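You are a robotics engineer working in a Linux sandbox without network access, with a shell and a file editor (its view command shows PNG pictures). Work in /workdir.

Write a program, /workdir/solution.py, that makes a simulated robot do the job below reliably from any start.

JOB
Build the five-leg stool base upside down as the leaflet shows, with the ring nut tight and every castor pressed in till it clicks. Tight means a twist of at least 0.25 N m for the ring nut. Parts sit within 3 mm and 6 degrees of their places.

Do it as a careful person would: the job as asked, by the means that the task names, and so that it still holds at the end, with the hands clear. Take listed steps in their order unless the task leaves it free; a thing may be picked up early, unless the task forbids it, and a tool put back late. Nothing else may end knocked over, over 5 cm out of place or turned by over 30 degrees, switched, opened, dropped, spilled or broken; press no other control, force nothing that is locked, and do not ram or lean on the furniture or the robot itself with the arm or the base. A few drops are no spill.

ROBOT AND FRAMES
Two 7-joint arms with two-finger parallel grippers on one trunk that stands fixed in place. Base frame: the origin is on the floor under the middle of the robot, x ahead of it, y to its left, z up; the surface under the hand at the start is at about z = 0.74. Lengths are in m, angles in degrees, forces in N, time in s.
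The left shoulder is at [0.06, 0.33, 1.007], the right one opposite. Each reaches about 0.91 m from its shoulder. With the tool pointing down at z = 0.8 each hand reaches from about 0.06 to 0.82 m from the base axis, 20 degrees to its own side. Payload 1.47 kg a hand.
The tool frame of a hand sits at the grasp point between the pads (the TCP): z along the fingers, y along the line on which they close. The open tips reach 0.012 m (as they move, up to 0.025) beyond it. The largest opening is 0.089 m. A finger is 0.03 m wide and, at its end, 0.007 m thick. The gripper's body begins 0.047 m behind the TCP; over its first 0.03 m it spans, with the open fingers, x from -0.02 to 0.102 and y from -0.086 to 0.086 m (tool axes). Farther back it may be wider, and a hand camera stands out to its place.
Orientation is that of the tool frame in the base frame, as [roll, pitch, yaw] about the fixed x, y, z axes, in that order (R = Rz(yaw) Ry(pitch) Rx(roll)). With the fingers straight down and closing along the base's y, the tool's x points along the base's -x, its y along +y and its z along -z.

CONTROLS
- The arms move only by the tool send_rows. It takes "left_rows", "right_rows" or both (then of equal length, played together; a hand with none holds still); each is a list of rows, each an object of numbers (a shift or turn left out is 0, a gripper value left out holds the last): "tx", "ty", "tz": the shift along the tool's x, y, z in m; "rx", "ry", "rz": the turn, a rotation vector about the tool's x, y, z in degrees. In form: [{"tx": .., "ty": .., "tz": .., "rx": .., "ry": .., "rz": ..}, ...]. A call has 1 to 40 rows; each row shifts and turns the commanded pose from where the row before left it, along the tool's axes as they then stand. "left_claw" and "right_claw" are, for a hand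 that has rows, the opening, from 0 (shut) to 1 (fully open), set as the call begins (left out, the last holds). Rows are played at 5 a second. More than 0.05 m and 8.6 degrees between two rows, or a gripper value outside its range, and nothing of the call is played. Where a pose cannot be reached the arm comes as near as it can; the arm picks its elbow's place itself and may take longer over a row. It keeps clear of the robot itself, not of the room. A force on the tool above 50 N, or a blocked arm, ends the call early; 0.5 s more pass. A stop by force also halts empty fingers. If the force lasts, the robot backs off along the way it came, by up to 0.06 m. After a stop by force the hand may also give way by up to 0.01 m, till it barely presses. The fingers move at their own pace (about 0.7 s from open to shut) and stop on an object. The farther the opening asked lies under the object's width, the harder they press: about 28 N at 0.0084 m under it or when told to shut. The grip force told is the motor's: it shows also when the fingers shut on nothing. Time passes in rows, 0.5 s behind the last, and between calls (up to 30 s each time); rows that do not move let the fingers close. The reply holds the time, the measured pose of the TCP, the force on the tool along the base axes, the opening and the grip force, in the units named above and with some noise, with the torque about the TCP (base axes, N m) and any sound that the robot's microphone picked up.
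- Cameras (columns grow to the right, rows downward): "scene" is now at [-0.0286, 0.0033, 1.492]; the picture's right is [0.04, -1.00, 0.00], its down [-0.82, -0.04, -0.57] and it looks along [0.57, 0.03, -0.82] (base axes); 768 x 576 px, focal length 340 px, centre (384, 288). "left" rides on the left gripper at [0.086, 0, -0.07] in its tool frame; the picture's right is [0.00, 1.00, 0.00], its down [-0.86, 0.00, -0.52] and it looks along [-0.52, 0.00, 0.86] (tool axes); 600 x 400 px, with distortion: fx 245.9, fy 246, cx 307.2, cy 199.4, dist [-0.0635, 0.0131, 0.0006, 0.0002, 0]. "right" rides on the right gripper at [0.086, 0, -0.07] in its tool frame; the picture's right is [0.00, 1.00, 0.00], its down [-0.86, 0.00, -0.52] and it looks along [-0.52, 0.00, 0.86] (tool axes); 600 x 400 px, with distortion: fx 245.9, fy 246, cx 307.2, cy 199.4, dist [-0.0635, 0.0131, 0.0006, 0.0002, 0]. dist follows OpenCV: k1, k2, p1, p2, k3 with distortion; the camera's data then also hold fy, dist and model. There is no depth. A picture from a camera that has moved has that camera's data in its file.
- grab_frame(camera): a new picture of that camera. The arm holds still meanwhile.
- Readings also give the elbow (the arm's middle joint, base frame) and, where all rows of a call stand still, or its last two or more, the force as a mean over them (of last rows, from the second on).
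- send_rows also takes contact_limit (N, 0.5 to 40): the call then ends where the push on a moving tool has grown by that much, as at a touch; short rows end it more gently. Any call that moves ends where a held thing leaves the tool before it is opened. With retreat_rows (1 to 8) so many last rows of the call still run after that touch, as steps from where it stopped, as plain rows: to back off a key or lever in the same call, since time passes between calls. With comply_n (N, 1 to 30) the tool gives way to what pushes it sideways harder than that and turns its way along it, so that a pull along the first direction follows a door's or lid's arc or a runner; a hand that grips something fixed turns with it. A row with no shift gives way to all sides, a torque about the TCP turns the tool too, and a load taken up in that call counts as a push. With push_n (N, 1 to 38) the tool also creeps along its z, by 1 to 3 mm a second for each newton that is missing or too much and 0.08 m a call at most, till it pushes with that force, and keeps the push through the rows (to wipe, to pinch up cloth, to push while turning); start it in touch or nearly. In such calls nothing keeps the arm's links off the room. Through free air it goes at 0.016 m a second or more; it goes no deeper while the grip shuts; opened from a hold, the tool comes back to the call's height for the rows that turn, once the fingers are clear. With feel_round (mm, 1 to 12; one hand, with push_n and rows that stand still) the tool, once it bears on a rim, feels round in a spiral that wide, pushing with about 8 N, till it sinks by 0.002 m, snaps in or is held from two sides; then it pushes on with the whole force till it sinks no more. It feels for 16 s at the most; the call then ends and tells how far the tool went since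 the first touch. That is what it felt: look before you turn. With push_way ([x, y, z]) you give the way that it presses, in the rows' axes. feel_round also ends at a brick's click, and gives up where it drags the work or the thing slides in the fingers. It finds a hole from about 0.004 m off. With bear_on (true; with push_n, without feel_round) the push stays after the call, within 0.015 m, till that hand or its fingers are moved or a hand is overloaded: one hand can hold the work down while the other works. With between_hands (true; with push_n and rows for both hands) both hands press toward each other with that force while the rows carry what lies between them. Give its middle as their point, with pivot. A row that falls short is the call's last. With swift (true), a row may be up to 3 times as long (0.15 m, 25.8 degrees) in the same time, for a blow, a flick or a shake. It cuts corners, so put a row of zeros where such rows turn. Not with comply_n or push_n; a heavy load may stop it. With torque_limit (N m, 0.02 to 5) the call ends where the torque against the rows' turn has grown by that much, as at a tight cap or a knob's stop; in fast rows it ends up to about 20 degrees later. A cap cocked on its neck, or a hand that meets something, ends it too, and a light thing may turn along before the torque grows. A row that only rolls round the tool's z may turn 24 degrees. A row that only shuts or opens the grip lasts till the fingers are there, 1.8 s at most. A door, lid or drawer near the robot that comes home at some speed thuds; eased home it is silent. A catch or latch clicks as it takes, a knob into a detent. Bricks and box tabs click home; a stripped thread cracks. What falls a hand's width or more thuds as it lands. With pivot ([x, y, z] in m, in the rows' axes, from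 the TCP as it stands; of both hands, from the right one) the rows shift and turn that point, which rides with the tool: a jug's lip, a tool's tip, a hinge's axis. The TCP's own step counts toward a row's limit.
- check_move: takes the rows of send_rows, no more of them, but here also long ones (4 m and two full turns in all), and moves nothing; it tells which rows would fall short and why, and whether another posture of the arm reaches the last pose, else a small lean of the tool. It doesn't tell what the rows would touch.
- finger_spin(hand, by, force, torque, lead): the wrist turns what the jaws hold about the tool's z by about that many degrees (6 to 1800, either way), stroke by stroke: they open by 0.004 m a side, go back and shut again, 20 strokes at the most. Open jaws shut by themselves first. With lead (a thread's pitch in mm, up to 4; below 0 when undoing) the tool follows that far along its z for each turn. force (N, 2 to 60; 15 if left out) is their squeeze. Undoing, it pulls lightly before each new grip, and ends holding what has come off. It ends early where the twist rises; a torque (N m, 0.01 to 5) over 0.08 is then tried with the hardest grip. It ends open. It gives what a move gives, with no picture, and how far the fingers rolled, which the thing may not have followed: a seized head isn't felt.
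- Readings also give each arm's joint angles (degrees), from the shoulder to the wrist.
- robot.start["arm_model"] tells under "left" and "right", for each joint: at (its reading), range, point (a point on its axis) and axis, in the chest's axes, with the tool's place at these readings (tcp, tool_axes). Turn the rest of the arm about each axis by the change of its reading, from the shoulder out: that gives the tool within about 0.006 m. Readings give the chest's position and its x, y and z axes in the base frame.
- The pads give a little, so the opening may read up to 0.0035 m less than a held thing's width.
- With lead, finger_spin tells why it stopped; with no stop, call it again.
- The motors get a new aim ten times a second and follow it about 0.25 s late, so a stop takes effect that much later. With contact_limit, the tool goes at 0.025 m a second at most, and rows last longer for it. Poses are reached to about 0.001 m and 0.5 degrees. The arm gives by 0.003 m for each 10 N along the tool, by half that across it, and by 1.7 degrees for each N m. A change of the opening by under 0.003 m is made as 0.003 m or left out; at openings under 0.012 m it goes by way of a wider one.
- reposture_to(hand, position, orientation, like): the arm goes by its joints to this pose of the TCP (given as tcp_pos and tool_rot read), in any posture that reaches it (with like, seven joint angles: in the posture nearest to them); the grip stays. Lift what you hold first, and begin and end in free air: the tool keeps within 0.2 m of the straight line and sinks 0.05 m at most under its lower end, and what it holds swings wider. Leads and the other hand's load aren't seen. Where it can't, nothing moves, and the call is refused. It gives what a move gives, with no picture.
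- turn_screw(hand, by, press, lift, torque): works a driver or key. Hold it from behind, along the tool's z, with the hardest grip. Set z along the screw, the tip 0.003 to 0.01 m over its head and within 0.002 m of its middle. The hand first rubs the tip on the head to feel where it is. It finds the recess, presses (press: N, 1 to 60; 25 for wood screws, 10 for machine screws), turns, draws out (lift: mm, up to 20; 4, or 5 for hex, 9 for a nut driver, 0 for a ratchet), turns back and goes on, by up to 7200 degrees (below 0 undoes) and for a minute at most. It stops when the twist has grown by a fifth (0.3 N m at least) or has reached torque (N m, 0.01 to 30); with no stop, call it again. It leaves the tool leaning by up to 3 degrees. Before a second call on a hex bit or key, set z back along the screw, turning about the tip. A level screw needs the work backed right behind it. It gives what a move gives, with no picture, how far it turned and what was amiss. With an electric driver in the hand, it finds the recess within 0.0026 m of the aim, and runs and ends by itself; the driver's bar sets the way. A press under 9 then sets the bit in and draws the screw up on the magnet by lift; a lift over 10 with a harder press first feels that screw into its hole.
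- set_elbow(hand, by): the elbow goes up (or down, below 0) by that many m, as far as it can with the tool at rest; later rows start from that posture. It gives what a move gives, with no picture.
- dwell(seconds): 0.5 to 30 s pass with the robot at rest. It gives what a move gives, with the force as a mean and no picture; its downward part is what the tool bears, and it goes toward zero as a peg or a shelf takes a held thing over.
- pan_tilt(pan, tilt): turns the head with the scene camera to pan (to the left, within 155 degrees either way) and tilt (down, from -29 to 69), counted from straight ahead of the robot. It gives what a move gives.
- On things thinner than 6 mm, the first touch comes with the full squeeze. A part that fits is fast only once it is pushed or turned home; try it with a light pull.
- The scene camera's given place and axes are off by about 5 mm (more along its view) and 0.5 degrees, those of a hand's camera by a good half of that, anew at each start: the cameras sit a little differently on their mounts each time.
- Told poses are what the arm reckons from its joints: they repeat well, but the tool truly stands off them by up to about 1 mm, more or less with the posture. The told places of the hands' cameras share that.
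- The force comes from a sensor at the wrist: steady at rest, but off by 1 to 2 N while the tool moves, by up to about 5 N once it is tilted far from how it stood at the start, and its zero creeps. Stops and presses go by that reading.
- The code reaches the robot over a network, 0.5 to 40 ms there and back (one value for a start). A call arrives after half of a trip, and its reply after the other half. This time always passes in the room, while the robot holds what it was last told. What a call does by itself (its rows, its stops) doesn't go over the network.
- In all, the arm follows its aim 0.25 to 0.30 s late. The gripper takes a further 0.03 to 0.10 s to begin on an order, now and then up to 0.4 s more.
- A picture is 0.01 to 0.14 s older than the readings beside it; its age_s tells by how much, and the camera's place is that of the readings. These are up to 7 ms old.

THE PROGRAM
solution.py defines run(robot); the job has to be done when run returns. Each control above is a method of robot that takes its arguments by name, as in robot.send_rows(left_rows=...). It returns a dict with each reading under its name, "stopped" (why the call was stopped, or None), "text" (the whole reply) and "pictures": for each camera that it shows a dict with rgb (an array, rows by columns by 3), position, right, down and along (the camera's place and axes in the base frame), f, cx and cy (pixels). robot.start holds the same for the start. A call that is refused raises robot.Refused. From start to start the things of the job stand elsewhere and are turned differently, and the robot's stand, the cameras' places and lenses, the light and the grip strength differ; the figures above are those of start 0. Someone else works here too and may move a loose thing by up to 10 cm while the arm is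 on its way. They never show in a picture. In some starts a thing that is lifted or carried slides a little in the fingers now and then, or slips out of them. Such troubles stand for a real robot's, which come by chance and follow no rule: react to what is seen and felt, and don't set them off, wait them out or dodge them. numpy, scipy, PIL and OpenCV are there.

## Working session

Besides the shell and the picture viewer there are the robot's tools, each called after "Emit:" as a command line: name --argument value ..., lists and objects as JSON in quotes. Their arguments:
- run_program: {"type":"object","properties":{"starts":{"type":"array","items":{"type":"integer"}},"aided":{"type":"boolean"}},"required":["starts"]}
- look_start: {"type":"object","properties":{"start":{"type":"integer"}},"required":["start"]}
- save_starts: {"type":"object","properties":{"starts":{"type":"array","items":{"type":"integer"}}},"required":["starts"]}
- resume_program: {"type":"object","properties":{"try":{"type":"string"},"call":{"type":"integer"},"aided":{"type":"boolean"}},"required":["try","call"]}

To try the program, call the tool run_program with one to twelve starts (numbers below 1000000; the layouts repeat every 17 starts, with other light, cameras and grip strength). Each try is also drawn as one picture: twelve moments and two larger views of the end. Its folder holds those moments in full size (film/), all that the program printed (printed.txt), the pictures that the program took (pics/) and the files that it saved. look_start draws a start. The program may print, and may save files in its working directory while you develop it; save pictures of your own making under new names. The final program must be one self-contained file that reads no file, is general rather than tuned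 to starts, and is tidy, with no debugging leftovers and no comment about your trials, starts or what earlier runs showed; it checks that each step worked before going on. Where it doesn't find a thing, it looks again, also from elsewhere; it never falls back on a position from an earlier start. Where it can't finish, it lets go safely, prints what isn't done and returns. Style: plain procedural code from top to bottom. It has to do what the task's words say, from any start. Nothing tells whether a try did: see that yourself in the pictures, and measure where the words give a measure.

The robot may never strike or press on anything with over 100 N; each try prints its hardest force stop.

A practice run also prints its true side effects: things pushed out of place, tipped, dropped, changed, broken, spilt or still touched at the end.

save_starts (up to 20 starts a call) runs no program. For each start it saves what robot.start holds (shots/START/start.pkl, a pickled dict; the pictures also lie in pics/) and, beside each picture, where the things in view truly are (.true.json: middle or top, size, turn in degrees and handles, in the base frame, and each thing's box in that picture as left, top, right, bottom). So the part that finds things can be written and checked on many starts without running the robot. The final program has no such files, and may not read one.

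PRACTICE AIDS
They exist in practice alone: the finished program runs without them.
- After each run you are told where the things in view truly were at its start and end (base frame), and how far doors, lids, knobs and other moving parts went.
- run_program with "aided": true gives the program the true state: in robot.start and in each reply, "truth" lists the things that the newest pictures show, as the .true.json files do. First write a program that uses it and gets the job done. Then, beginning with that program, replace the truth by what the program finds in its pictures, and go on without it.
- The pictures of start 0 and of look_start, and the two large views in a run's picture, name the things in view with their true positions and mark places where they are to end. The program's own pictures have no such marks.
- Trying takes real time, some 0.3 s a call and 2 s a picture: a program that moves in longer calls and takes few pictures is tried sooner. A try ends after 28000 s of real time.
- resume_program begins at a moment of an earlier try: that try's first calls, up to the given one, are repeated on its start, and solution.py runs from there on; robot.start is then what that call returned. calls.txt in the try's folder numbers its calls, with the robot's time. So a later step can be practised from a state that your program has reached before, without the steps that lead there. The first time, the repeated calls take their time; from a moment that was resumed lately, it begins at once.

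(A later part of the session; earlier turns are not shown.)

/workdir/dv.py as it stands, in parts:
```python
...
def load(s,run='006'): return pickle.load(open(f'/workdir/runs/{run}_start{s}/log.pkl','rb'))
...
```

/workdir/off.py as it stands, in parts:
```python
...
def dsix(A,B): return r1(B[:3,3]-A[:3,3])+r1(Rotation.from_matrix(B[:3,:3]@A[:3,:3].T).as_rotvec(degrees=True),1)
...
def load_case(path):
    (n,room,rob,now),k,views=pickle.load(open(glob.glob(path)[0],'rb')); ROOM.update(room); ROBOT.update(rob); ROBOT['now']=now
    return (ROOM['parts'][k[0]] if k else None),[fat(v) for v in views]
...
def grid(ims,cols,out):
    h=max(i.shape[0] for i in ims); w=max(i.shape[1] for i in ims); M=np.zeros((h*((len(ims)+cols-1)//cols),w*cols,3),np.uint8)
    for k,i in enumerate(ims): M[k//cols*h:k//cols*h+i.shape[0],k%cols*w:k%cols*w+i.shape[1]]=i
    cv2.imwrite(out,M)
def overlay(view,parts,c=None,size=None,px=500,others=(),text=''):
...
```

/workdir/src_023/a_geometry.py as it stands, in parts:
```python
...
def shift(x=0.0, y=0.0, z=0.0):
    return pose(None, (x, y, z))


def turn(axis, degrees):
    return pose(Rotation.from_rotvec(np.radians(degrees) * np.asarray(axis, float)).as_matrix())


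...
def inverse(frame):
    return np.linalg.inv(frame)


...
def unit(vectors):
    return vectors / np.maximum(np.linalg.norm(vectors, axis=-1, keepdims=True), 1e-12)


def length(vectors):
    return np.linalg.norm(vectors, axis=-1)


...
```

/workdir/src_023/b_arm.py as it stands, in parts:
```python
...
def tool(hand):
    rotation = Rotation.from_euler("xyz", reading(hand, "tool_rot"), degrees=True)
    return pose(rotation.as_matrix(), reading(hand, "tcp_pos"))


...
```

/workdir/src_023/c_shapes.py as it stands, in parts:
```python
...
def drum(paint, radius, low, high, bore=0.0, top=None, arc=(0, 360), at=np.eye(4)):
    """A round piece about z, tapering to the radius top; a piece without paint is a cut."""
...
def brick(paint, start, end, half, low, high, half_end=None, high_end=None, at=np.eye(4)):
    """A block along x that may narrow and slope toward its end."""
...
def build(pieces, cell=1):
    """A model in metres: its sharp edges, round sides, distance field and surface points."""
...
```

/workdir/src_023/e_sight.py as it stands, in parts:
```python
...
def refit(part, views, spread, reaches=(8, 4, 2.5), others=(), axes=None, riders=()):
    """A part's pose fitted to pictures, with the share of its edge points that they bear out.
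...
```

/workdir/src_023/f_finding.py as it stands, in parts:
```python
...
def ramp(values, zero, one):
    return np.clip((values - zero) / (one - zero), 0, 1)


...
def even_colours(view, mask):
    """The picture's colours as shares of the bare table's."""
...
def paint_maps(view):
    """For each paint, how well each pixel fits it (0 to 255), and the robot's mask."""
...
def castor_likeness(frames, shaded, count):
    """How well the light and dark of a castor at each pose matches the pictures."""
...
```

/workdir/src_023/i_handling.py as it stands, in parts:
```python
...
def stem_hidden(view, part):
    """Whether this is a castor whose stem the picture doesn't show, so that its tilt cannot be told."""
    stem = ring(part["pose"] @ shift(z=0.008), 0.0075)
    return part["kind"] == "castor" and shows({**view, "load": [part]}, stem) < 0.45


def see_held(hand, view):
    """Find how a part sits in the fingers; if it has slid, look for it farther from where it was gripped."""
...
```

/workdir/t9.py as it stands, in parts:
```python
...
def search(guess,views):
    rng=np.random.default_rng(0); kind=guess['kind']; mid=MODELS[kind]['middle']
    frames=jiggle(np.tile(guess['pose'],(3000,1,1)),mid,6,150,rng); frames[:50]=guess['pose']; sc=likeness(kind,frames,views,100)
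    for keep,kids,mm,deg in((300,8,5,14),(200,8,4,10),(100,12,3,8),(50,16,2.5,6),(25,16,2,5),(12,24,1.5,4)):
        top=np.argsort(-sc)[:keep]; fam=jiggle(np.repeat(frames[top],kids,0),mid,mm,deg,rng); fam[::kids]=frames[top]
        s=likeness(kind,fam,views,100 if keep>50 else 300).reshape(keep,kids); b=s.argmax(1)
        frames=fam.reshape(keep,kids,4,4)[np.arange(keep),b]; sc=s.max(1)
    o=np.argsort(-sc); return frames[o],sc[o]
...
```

View /tmp/m.png

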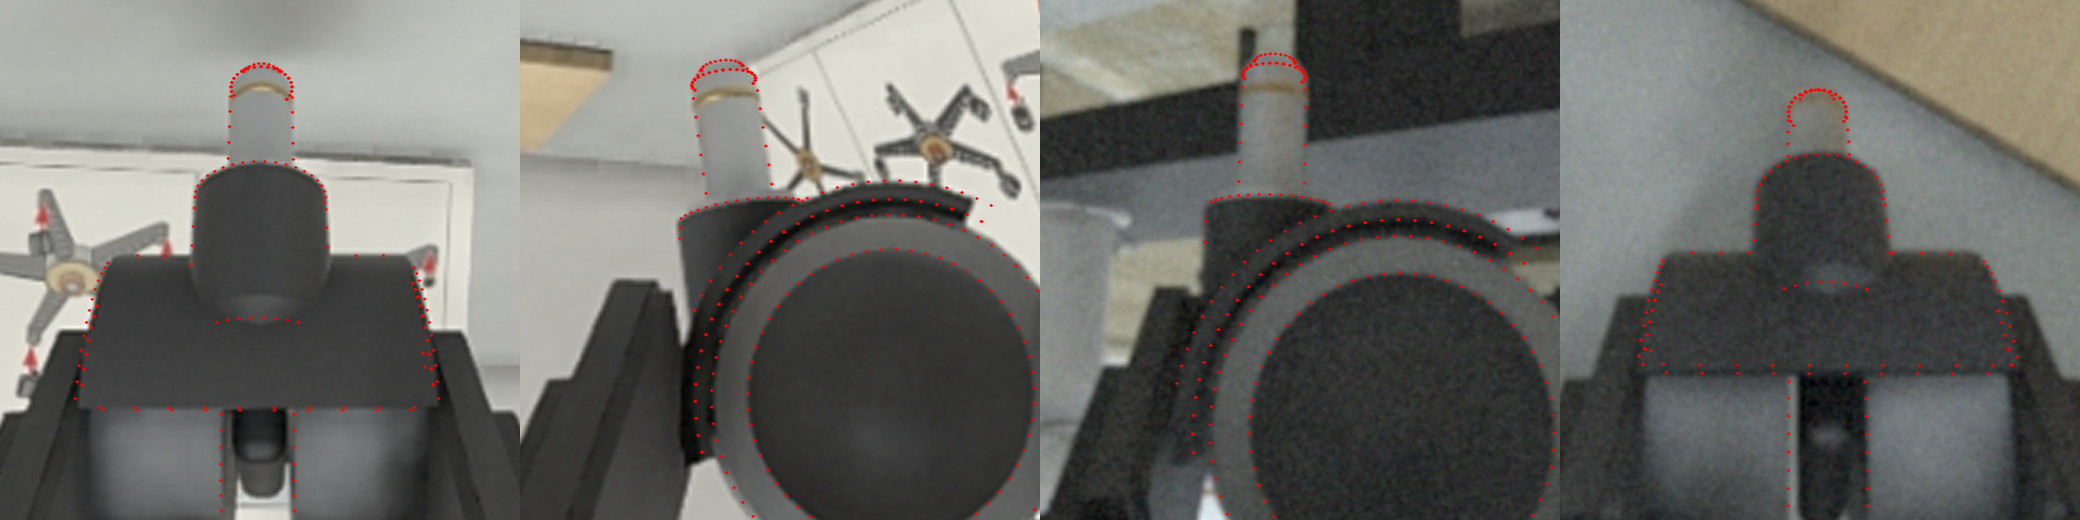

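```bash
cd /workdir; cat > t30.py <<'EOF'
# index of castor in-hand cases: first look after each pick
import pickle,glob,re
out=[]
for d in sorted(glob.glob('runs/02[23]_start*')):
    first=True; cur=None
    for l in open(d+'/dev.txt'):
        m=re.match(r'\[(\d+) t\d+\]\s+(\w+) (.*)',l)
        if not m: continue
        if m[2]=='grip': cur={'run':d,'looks':[],'end':'','use':re.search(r'(fit|carry|fetch|pass) cost',l)[1],'kind':m[3].split()[1],'w':int(l.split()[-1])}; out.append(cur)
        elif cur is None: continue
        elif m[2]=='held': cur['looks'].append(int(m[1]))
        elif m[2]=='lowered': cur['end']+='low%s '%m[3]
        elif m[2]=='put': cur['end']+='put '
        elif m[2]=='FAILED' and 'FAIL' not in cur['end']: cur['end']+='FAIL '
out=[c for c in out if c['looks']]
pickle.dump(out,open('v/heldcases.pkl','wb'))
import collections; print(collections.Counter((c['kind'],c['use'],c['w'] if c['kind']=='castor' and c['use']!='fetch' else 0) for c in out))
EOF
python t30.py
cat > t31.py <<'EOF'
exec(open('off.py').read())
DENSE=float(sys.argv[1]) if sys.argv[1:] else 1
_line=line
def line(a,b):
    count=int((np.sqrt(length(b-a))*1.3+.37)*DENSE)+1
    share=(np.arange(count)[:,None]+.7)/(count+.4); return a+(b-a)*share,np.tile(unit(b-a),(count,1))
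def castor_pieces():
    axle = shift(19.2, 0, 59) @ turn(X, 90)
    pieces = [drum("steel", 5.48, 1.5, 27.6),
              drum("black", 10.6, 26.45, 52), drum(None, 26, -23.45, 23.45, at=axle),
              drum("black", 28.65, -23.45, 23.45, 26, arc=(170.2, 311.5), at=axle),
              drum("black", 20, -6, 6, at=axle)]
    for at in (axle, axle @ turn(X, 180)):
        pieces += [drum("tyre", 23.9, 4.85, 14, top=25, at=at), drum("tyre", 25, 14, 23.1, top=23.9, at=at),
                   drum("black", 18.9, 22.1, 23.9, at=at)]
    return pieces
def shaded_of(view):
    mask = paint_maps(view)[1]
    red, green, blue = np.moveaxis(even_colours(view, mask), -1, 0)
    return (view, np.stack([np.log(green), ramp(blue / red, 0.72, 0.86), 1 - mask], -1).astype(np.float32))
EOF
cat > t32.py <<'EOF'
exec(open('t31.py').read())
# per-edge residual analysis of the castor model on good face-on and tread cases
cases=[c for c in pickle.load(open('v/heldcases.pkl','rb')) if c['kind']=='castor' and c['use']!='fetch']
ims=[]
for c in cases:
    if len(ims)>=8: break
    part,views=load_case(f"{c['run']}/c{c['looks'][-1]:04d}held.pkl"); v=views[0]; h=v['camera']
    if stem_hidden(v,{'kind':'castor','pose':tool(h)@part['gripped']}) or 'FAIL' in c['end']: continue
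    key=(c['w'],round(part['grasp']['pose'][2,2],1),round(part['grasp']['pose'][0,0],1))
    if key in globals().setdefault('seen',set()): continue
    seen.add(key); see_held(h,v); v['load']=[]
    ims.append(overlay(v,[part],(part['pose']@shift(0.012,0,0.045))[:3,3],0.11,480,text=str(key)))
grid(ims,4,'/tmp/m.png')
EOF
export OMP_NUM_THREADS=1; python t32.py 1
```

```text
Counter({('insert', 'fit', 0): 116, ('leg', 'fit', 0): 103, ('castor', 'fit', 48): 100, ('castor', 'fetch', 0): 23, ('hub', 'fit', 0): 20, ('plate', 'fit', 0): 20, ('nut', 'fit', 0): 20, ('castor', 'carry', 48): 19, ('castor', 'carry', 54): 19, ('insert', 'carry', 0): 7, ('leg', 'fetch', 0): 4, ('leg', 'carry', 0): 3, ('leg', 'pass', 0): 2})
```

View /tmp/m.png

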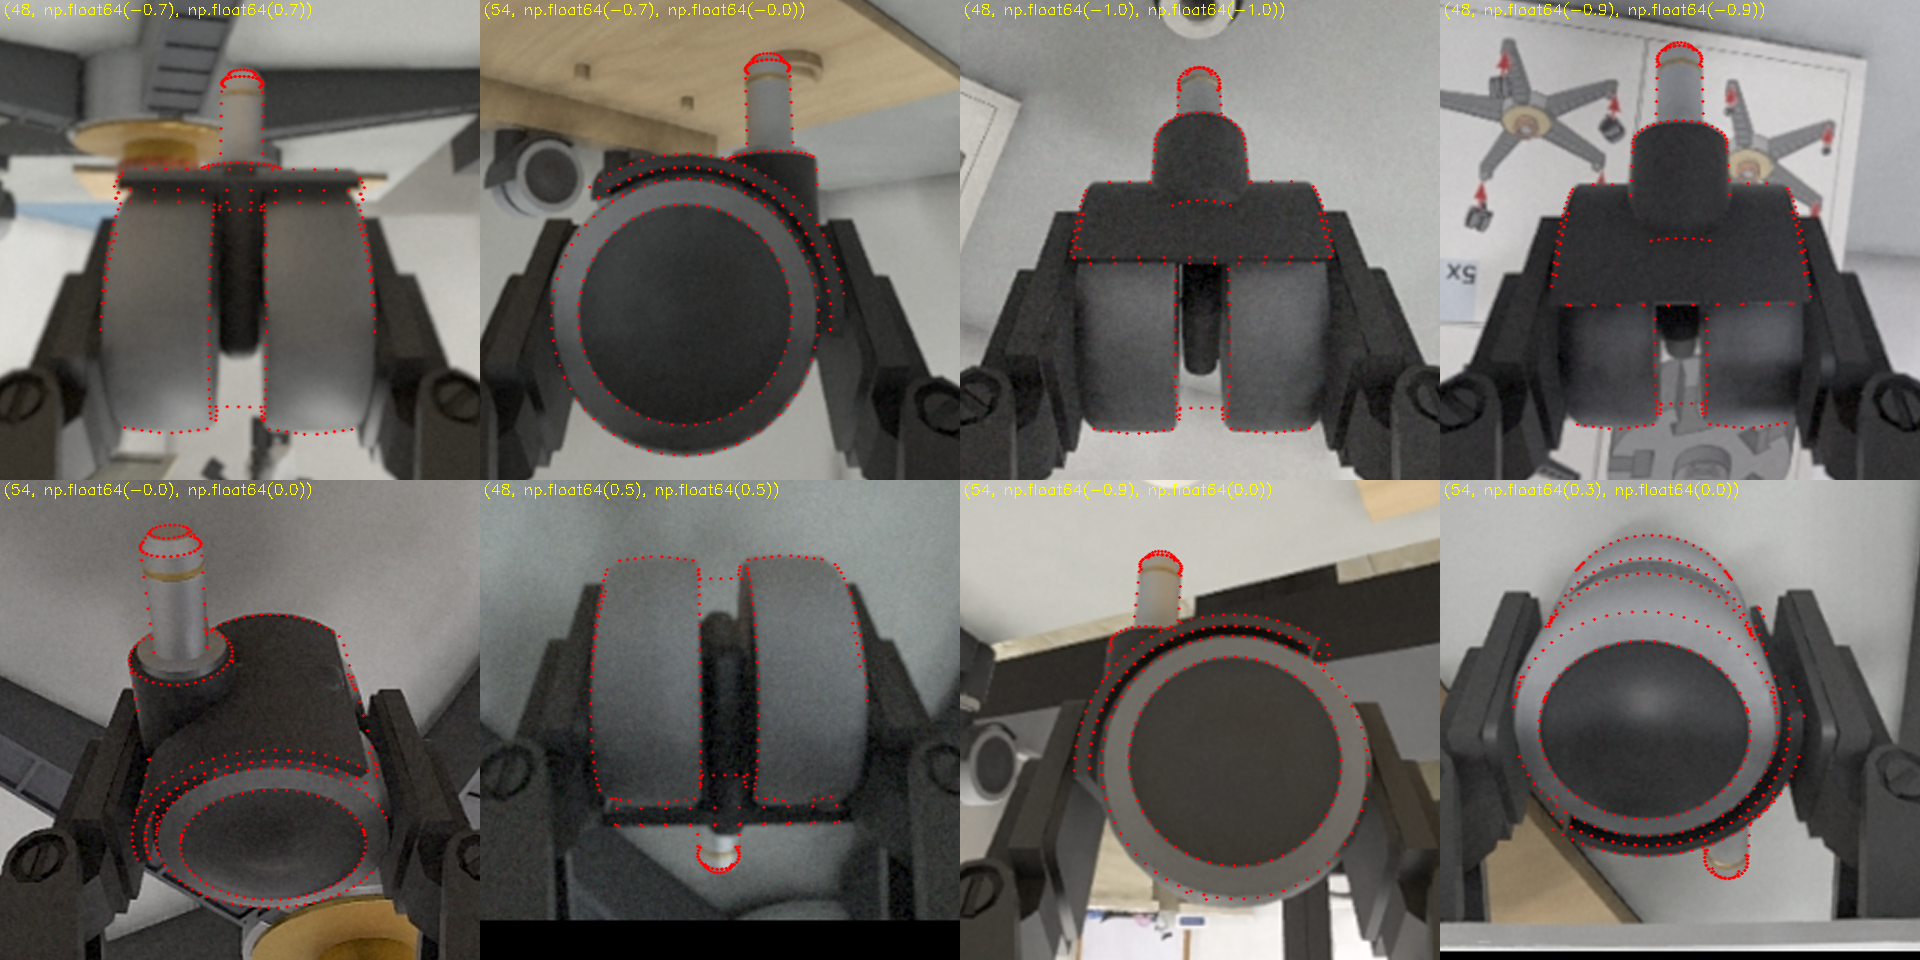

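```bash
cd /workdir; cat > t31.py <<'EOF'
exec(open('off.py').read())
DENSE=2.5
def line(a,b):
    count=int((np.sqrt(length(b-a))*1.3+.37)*DENSE)+1
    share=(np.arange(count)[:,None]+.7)/(count+.4); return a+(b-a)*share,np.tile(unit(b-a),(count,1))
def castor_pieces():
    axle = shift(19.2, 0, 59) @ turn(X, 90)
    pieces = [drum("steel", 3.5, 0, 2.6, top=5.48), drum("steel", 5.48, 2.6, 27.6),
              drum("black", 10.6, 26.45, 52), drum(None, 26, -23.45, 23.45, at=axle),
              drum("black", 28.65, -23.45, 23.45, 26, arc=(170.2, 310), at=axle),
              drum("black", 11.3, -3.8, 3.8, at=axle), brick("black",0,26,10,-3.8,3.8,at=axle@turn(Z,240))]
    for k in (0,1): pieces[k]['curves']=[(p[::2],t[::2]) for p,t in pieces[k]['curves']]
    for at in (axle, axle @ turn(X, 180)):
        pieces += [drum("tyre", 23.9, 4.85, 14, top=25, at=at), drum("tyre", 25, 14, 23.1, top=23.9, at=at),
                   drum("black", 18.9, 22.1, 23.9, at=at)]
    return pieces
MODELS['castor']=build(castor_pieces())
def shaded_of(view):
    mask = paint_maps(view)[1]
    red, green, blue = np.moveaxis(even_colours(view, mask), -1, 0)
    return (view, np.stack([np.log(green), ramp(blue / red, 0.72, 0.86), 1 - mask], -1).astype(np.float32))
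EOF
cat > t33.py <<'EOF'
exec(open('t31.py').read())
cases=[c for c in pickle.load(open('v/heldcases.pkl','rb')) if c['kind']=='castor' and c['use']!='fetch']
res=[]
for c in cases[int(sys.argv[1])::2]:
    part,views=load_case(f"{c['run']}/c{c['looks'][0]:04d}held.pkl"); v={**views[0],'load':[]}; h=v['camera']; frame=tool(h); G=part['gripped']
    blind=stem_hidden(v,{'kind':'castor','pose':frame@G})
    def fitted(T): return refit({'kind':'castor','pose':frame@T},[v],(1.2,1,1.5,1,2,1),CLOSE_UP,axes=frame[:3,:3])
    f0=fitted(G); fits=[f0]
    if f0['share']<0.5:
        fits+=[fitted(shift(x,0,z)@turn(Y,p)@G) for x in (-.008,-.004,0,.004,.008) for z in (-.004,0,.004,.008,.012,.016) for p in range(-30,31,10)]
    like=castor_likeness(np.array([f['pose'] for f in fits]),[shaded_of(v)],300)
    res.append((c,blind,G,[(inverse(frame)@f['pose'],f['share'],f['proof'],l) for f,l in zip(fits,like)]))
pickle.dump(res,open(f'v/heldfits{sys.argv[1]}.pkl','wb'))
EOF
export OMP_NUM_THREADS=1; time (python t33.py 0 & python t33.py 1; wait)
cat > t34.py <<'EOF'
exec(open('off.py').read())
res=sum([pickle.load(open(f'v/heldfits{k}.pkl','rb')) for k in (0,1)],[])
def d(G,T): 
    x=dsix(G@WHEEL,T@WHEEL); return '[%5.1f %5.1f %5.1f |%5.1f %5.1f %5.1f]'%tuple(x)
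S=[]
for c,blind,G,fits in sorted(res,key=lambda r:r[3][0][1]):
    b=max(fits,key=lambda f:f[1]); b2=max(fits,key=lambda f:f[1]+.5*f[3]); f=fits[0]
    S.append((blind,f[1],f[3]))
    if b[1]>f[1]+.03 or f[1]<.36 or b2[1]+.5*b2[3]>f[1]+.5*f[3]+.04: print(c['run'][-2:],'%4d'%c['looks'][0],c['w'],'B' if blind else ' ','%.2f %.2f'%(f[1],f[3]),'best %.2f %.2f'%(b[1],b[3]),d(G,b[0]),'' if b2 is b else 'sum %.2f %.2f '%(b2[1],b2[3])+d(G,b2[0]),c['end'][-22:])
S=np.array(S); 
for b in (0,1): print(b,(S[:,0]==b).sum(),np.percentile(S[S[:,0]==b,1],[5,10,25,50,90]).round(2),np.percentile(S[S[:,0]==b,2],[5,10,25,50,90]).round(2))
EOF
python t34.py
```

```text
69  526 48 B 0.07 0.38 best 0.11 0.37 [-15.7  -2.2   9.6 | -0.6 -30.1  -0.4] sum 0.09 0.49 [ -5.0  -0.1  -4.4 | -0.3  10.5   0.0] FAIL 
90 1043 54   0.19 0.39 best 0.50 0.68 [-16.6   0.6  18.8 | -0.5  -5.1  -0.1]  low[6.1, -1.8, 6.3] 
99 1083 48   0.21 0.30 best 0.33 0.29 [-13.9   0.4  11.6 |  0.7  -2.8   1.2] sum 0.32 0.40 [-14.7   0.1   7.8 |  1.6 -29.3  -0.2]  -7.9, -2.1] FAIL put 
99 1169 48   0.23 0.30 best 0.34 0.33 [ -9.1  -0.1  15.7 | -0.3  -7.5  -0.3] sum 0.31 0.42 [ -9.5   0.5   0.9 | -0.4  -6.2  -2.4] low[5.4, -9.0, 1.7] 
99  691 48 B 0.24 0.37 best 0.36 0.60 [  5.2  -0.8  11.2 |  0.4 -10.6   0.0]   -1.4, 16.8] FAIL put 
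90  930 48   0.30 0.44 best 0.50 0.59 [  0.2  -0.3   6.0 |  0.2   4.2   0.1]  put 
74  660 48 B 0.34 0.48 best 0.38 0.52 [  1.6   0.5  -0.5 |  0.8 -10.8  -0.2] sum 0.38 0.52 [  1.3   0.5  -0.3 |  0.9 -10.9  -0.3] low[-4.4, 0.8, 3.2] 
99  942 48   0.37 0.38 best 0.39 0.47 [ -1.0  -0.3  -1.3 | -0.9 -26.9   0.0]  [1.0, -0.4, 6.5] FAIL 
82  757 48   0.40 0.34 best 0.47 0.55 [  0.3  -1.0  -2.7 | -0.2  -1.1  -0.4]  low[2.0, -4.0, 2.9] 
99  821 48   0.40 0.57 best 0.46 0.57 [ -1.8   0.2  -2.6 |  0.2   1.6   0.0] sum 0.46 0.58 [ -1.8   0.2  -2.6 |  0.2   1.3   0.1] low[-2.6, -0.8, 1.3] 
68  664 48 B 0.41 0.44 best 0.43 0.48 [  1.4  -0.5  -1.9 | -1.2 -11.7   0.0]  low[-3.3, 1.2, 2.4] 
69  698 48 B 0.41 0.66 best 0.46 0.64 [  1.4   0.7  -5.5 | -0.2   8.6   0.3] sum 0.46 0.64 [  1.1   0.7  -5.3 | -0.2   8.3   0.2] put 
68  640 48 B 0.41 0.43 best 0.45 0.42 [  1.6   0.9  -1.8 | -1.6 -12.3  -0.5]  low[3.7, -1.0, 1.9] 
79  694 48 B 0.42 0.41 best 0.45 0.44 [  0.0   0.9  -1.3 | -1.4 -10.9  -0.4] sum 0.45 0.44 [ -0.1   0.9  -1.1 | -1.4 -10.8  -0.4] low[-0.7, 5.1, 2.7] 
69  780 48 B 0.42 0.47 best 0.46 0.47 [ -0.6  -0.3  -2.5 | -0.7  -9.0  -0.6]  low[3.4, -1.1, 1.9] 
82  883 48   0.43 0.61 best 0.45 0.53 [ -0.0   0.5  -0.2 |  0.3   3.8   0.1] sum 0.45 0.68 [ -0.9   0.5   0.6 |  0.3   2.3   0.0] low[-0.8, -3.8, 2.1] 
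92  680 48   0.43 0.34 best 0.49 0.37 [ -0.8  -0.6  -1.9 |  0.3  -0.8   0.0] sum 0.49 0.51 [ -2.8  -0.6  -0.8 |  0.3  -6.6   0.1] low[2.4, -4.2, 3.9] 
90 1105 48 B 0.44 0.62 best 0.49 0.63 [  0.5   0.5  -2.7 |  0.6   9.8   0.8] sum 0.49 0.63 [  0.2   0.5  -2.4 |  0.7   9.3   0.8] put 
97  845 48   0.44 0.44 best 0.50 0.54 [ -2.4   0.6   1.3 | -0.2   2.4   0.0] sum 0.48 0.61 [ -0.3   0.5   0.2 | -0.2  -1.4   0.2] low[-1.5, 2.4, 2.4] 
90  965 48   0.47 0.41 best 0.54 0.56 [ -2.1   0.1  -0.6 |  0.2  -7.3   0.0]  low[2.0, -1.0, 2.7] 
83  993 48   0.47 0.45 best 0.48 0.45 [ -2.0   0.6  -0.3 |  0.2   1.9   0.1] sum 0.46 0.60 [ -2.0   0.6  -0.2 |  0.1  -6.0   0.1] low[-2.1, 0.6, 1.3] 
80  880 48   0.48 0.41 best 0.54 0.62 [ -1.2   0.0   0.1 | -0.1   4.4  -0.5]  low[-0.7, -0.1, 0.6] 
88  827 48   0.50 0.59 best 0.53 0.59 [ -0.7  -0.4  -1.6 | -0.1  -6.4   0.6]  low[-0.3, -1.5, 1.8] 
0 103 [0.4  0.43 0.48 0.54 0.61] [0.4  0.44 0.53 0.57 0.65]
1 35 [0.31 0.39 0.41 0.44 0.5 ] [0.4  0.42 0.44 0.46 0.56]
real	6m53.452s
user	12m53.583s
sys	0m0.754s
```

```bash
cd /workdir && ls && wc -l src/*.py && cat dev_common.py
```

```text
__pycache__
armov.py
cal.pkl
dev_common.py
diag.py
diag2.py
dims.json
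dv.py
e1.py
e2.py
ed.py
exp1.py
exp2.py
exp3.py
exp4.py
exp_common.py
kin0.py
lg.sh
m1.txt
m2.txt
mock.py
mont.py
off.py
ortho0.py
p1.py
p2.py
p3.py
pics
runs
shapes_dev.py
shots
solution.py
src
src_020
src_021
src_022
src_023
src_old
st1.py
start0
t1.py
t10.py
t11.py
t12.py
t13.py
t14.py
t15.py
t16.py
t17.py
t18.py
t19.py
t2.py
t20.py
t21.py
t22.py
t23.py
t24.py
t25.py
t26.py
t27.py
t28.py
t29.py
t3.py
t30.py
t31.py
t32.py
t33.py
t34.py
t4.py
t5.py
t6.py
t7.py
t8.py
t9.py
t_ortho.py
t_room.py
t_shape.py
v
    83 src/a_geometry.py
   177 src/b_arm.py
   114 src/c_shapes.py
   119 src/d_models.py
   225 src/e_sight.py
   346 src/f_finding.py
   226 src/g_motion.py
   252 src/h_grasps.py
   329 src/i_handling.py
   415 src/j_job.py
  2286 total
import pickle, json, glob, sys, time, os, traceback
for f in sorted(glob.glob(SRC+'/[a-z]_*.py')): exec(compile(open(f).read(),f,'exec'))
DEV={'calls':0,'pics':0,'log':open('dev.txt','w',1),'t0':time.time()}
def dlog(*a): print(f"[{DEV['calls']} t{ROBOT['now']['t']:.0f}]",*a,file=DEV['log'])
def r1(x,k=1000): return np.round(np.asarray(x)*k,1).tolist()
def six(T): return r1(T[:3,3])+r1(Rotation.from_matrix(T[:3,:3]).as_rotvec(degrees=True),1)
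def dsix(A,B): return r1(B[:3,3]-A[:3,3])+r1(Rotation.from_matrix(B[:3,:3]@A[:3,:3].T).as_rotvec(degrees=True),1)
_command=command
def command(name,**a):
    DEV['calls']+=1
    if ROBOT['now']['t']>2300: raise RuntimeError('too long')
    try: r=_command(name,**a)
    except ROBOT['link'].Refused as e: dlog('    REFUSED',name,str(e)[:200]); raise
    if name=='grab_frame':
        DEV['pic']=r['pictures'][a['camera']]; DEV['truth']=r.get('truth'); return r
    h=a.get('hand') or ('left' if 'left_rows' in a else 'right')
    extra={k:(np.round(v,2).tolist()) for k,v in a.items() if not k.endswith('rows') and k not in('hand','like','position','orientation')}
    txt=' | '.join(l for l in r['text'].split('\n') if not l.startswith(('left','right','t:','chest','head ')))
    if DEV.get('verbose') and a.get(h+'_rows',[{}])[0] and r['%s_contact_force'%h][2]>3 or r.get('stopped') or name not in('send_rows','reposture_to') or any(k in a for k in('contact_limit','push_n','comply_n','torque_limit')) or 'heard' in r['text'] or 'short' in txt:
        dlog('     ',name if name!='send_rows' else '',h,extra,'F',r1(reading(h,'contact_force'),1),'w',r1(opening(h)),'z',r1(tool(h)[2,3]),'Tz',reading(h,'wrist_torque')[2],txt[:200])
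    if name=='reposture_to':
        d=np.abs(np.array(a['like'])-reading(h,'joint angles')).max()
        if d>8: dlog('      POSTURE off by',round(d),h,r1(a['like'],1),r1(reading(h,'joint angles'),1))
    return r
_make_view=make_view
def make_view(camera,picture):
    v=_make_view(camera,picture); v['call']=DEV['calls']; return v
def gam(rgb,g=0.7): return (255*(rgb[:,:,::-1]/255.)**g).astype(np.uint8)
def shot(view,parts,name='',s=1.5):
    im=cv2.resize(gam(view['rgb']),None,fx=s,fy=s,interpolation=cv2.INTER_CUBIC); cam=camera_of(view)
    for k,part in enumerate(parts):
        T=inverse(cam)@part['pose']; pts,_=seen_edges(view,part['kind'],T,[p for p in parts if p is not part])
        for u in (pixels(view,apply(T,pts))+.5)*s-.5: cv2.circle(im,(int(u[0]*8),int(u[1]*8)),6,((0,0,255),(0,255,0),(255,0,0))[min(k,2)],-1,cv2.LINE_AA,3)
    cv2.putText(im,f"{view['call']} {name}",(5,20),0,.7,(0,255,255),2); cv2.imwrite(f"o{view['call']:04d}{name}.jpg",im)
def slim(v): return {k:x for k,x in v.items() if k not in('paints','slopes')}
def fat(v):
    smooth=cv2.GaussianBlur(v['rgb'].astype(np.float32),(0,0),0.7); v['slopes']=[np.rint(cv2.Sobel(smooth,cv2.CV_32F,dx,1-dx,scale=2)).astype(np.int16) for dx in (1,0)]; return v
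def state(): return (DEV['calls'],ROOM,{k:ROBOT[k] for k in ROBOT if k not in('link','now')},{k:x for k,x in ROBOT['now'].items() if k not in('pictures','truth')})
def checkpoint(name): pickle.dump(state(),open(f'ck_{name}.pkl','wb'))
def restore(robot,path):
    n,room,rob,_=pickle.load(open(path,'rb')); DEV['calls']=n; ROOM.update(room); ROBOT.update(rob); ROBOT['link']=robot; ROBOT['now']=robot.start
def case(name,part,views): pickle.dump((state(),[k for k,p in enumerate(ROOM['parts']) if p is part],[slim(v) for v in views]),open(f"c{DEV['calls']:04d}{name}.pkl",'wb'))
_refit=refit
def refit(*a,**k):
    r=_refit(*a,**k); DEV['shares'].append(round(float(r["share"]),2)); DEV['last']=r; return r
DEV['shares']=[]
_see=see
def see(part,views,*a,**k):
    DEV['shares']=[]; T=part['pose']; case('see',part,views[:4]); ok=_see(part,views,*a,**k)
    dlog('    see',part['kind'],ok,DEV['shares'][:8],dsix(T,part['pose']))
    if views: shot(views[0],[part]+riders_of(part)+[p for p in ROBOT['held'].values() if p is not part],'see')
    return ok
_see_held=see_held
def see_held(hand,view):
    DEV['shares']=[]; p=ROBOT['held'][hand]; T=p['gripped']; case('held',p,[view])
    try: return _see_held(hand,view)
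    finally: dlog('    held',p['kind'],DEV['shares'][:1],max(DEV['shares']),dsix(T,p['in_hand']),'w',r1(opening(hand))); shot(view,[p],'held')
_hos=height_over_seat
def height_over_seat(hand,part,place):
    DEV['shares']=[]; r=_hos(hand,part,place); dlog('    height',part['kind'],r1(r),DEV['shares'],round(DEV['last']['riders'][-1]['share'],2)); return r
_grip=grip
def grip(hand,part,grasp):
    T=part['pose']@grasp['pose']; dlog('  grip',hand,part['kind'],r1(part['pose'][:3,3]),r1(part['pose'][2,:3],1),grasp['use'],'cost %.1f lean %.0f w %.0f'%(grasp['cost'],angle_between(T[:3,2],-Z),1000*grasp['width'])); r=_grip(hand,part,grasp); dlog('    gripped',r,'w',r1(opening(hand))); return r
_line_up=line_up
def line_up(hand,place):
    T=tool_over(hand,place,0); dlog('  line_up',(place['base'] or {}).get('kind'),r1(pose_of(place)[:3,3]),'lean %.0f cost %.1f'%(angle_between(T[:3,2],-Z),place['cost'])); _line_up(hand,place); dlog('    offset',r1(offset_from(hand,place)))
_lower=lower
def lower(hand,place,*a):
    try: _lower(hand,place,*a)
    finally: dlog('    lowered',r1(offset_from(hand,place)))
_ff=full_fit
def full_fit(guess,views,things):
    r=_ff(guess,views,things)
    if any(guess is p for p in ROOM['parts']):
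        case('hunt',guess,views); dlog('    fit',guess['kind'],len(views),round(float(r['share']),2),r1(r['pose'][2,:3],1),r.get('firm',''))
        if guess['kind']=='castor': shot(views[0],[r],'hunt')
    return r
_tamp=tamp
def tamp(part,top,force):
    r=_tamp(part,top,force); dlog('    tamp',part['kind'],r1(r)); return r
_ph=press_home
def press_home(hand,castor,seat):
    dlog('  press',r1(offset_from(hand,seat)),'turn',dsix(pose_of(seat),tool(hand)@castor['in_hand'])[3:]); DEV['verbose']=True
    try: _ph(hand,castor,seat)
    finally: DEV['verbose']=False
def traced(name):
    f=globals()[name]
    def g(*a,**k):
        if name[:4] in('fit_','set_','star','scre','stra'): checkpoint(f"{DEV['calls']:04d}{name}")
        dlog(name.upper(),*[x['kind'] for x in a if isinstance(x,dict) and 'kind' in x],'real %.0f cpu %.0f'%(time.time()-DEV['t0'],time.process_time()))
        try: return f(*a,**k)
        except Failed as e: dlog('FAILED',name,e); raise
    globals()[name]=g
for name in 'survey set_hub fit_leg fit_plate start_nut screw_nut straighten_legs fit_insert fit_castor recover hunt make_room put_aside steady swivel look_again find_stool give_up'.split():
    if name in globals(): traced(name)
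_survey=survey
def survey():
    _survey(); dlog('room',r1([ROOM['front'],ROOM['wall']]),six(ROOM['leaflet']),[six(m) for m in ROBOT['mount'].values()])
    for k in COUNTS: dlog('  ',k,*[f"{r1(middle_of(p))}/{p['share']:.2f}{'F'*p['firm']}" for p in parts_of(k)])
_crooked=crooked_legs
def crooked_legs(hub):
    r=_crooked(hub); dlog('    stool',[dsix(hub['pose']@l['seat'],l['pose'])[5] for l in parts_of('leg')],[round(float(f["share"]),2) for f in DEV['last']['riders']]); return r
_put=put
def put(hand,place):
    T=tool_over(hand,place,0); dlog('  put',r1(pose_of(place)[:3,3]),r1(pose_of(place)[2,:3],1),'lean %.0f cost %.1f'%(angle_between(T[:3,2],-Z),place['cost']),place['giver'] or ''); _put(hand,place)
_nf=note_found
def note_found(part,fit): dlog('    found',part['kind'],round(fit['share'],2),dsix(part['pose'],fit['pose']),fit.get('firm')); _nf(part,fit)
_twist=twist_up
def twist_up(hand):
    r=_twist(hand); dlog('    twist_up',r,reading(hand,'wrist_torque'),reading(other(hand),'contact_force')); return r
_run=run
def run(robot):
    try: _run(robot)
    except Exception: dlog(traceback.format_exc()); print(traceback.format_exc()[-400:])
    import resource; dlog('END real %.0f cpu %.0f mem %d'%(time.time()-DEV['t0'],time.process_time(),resource.getrusage(0).ru_maxrss//1024))
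```

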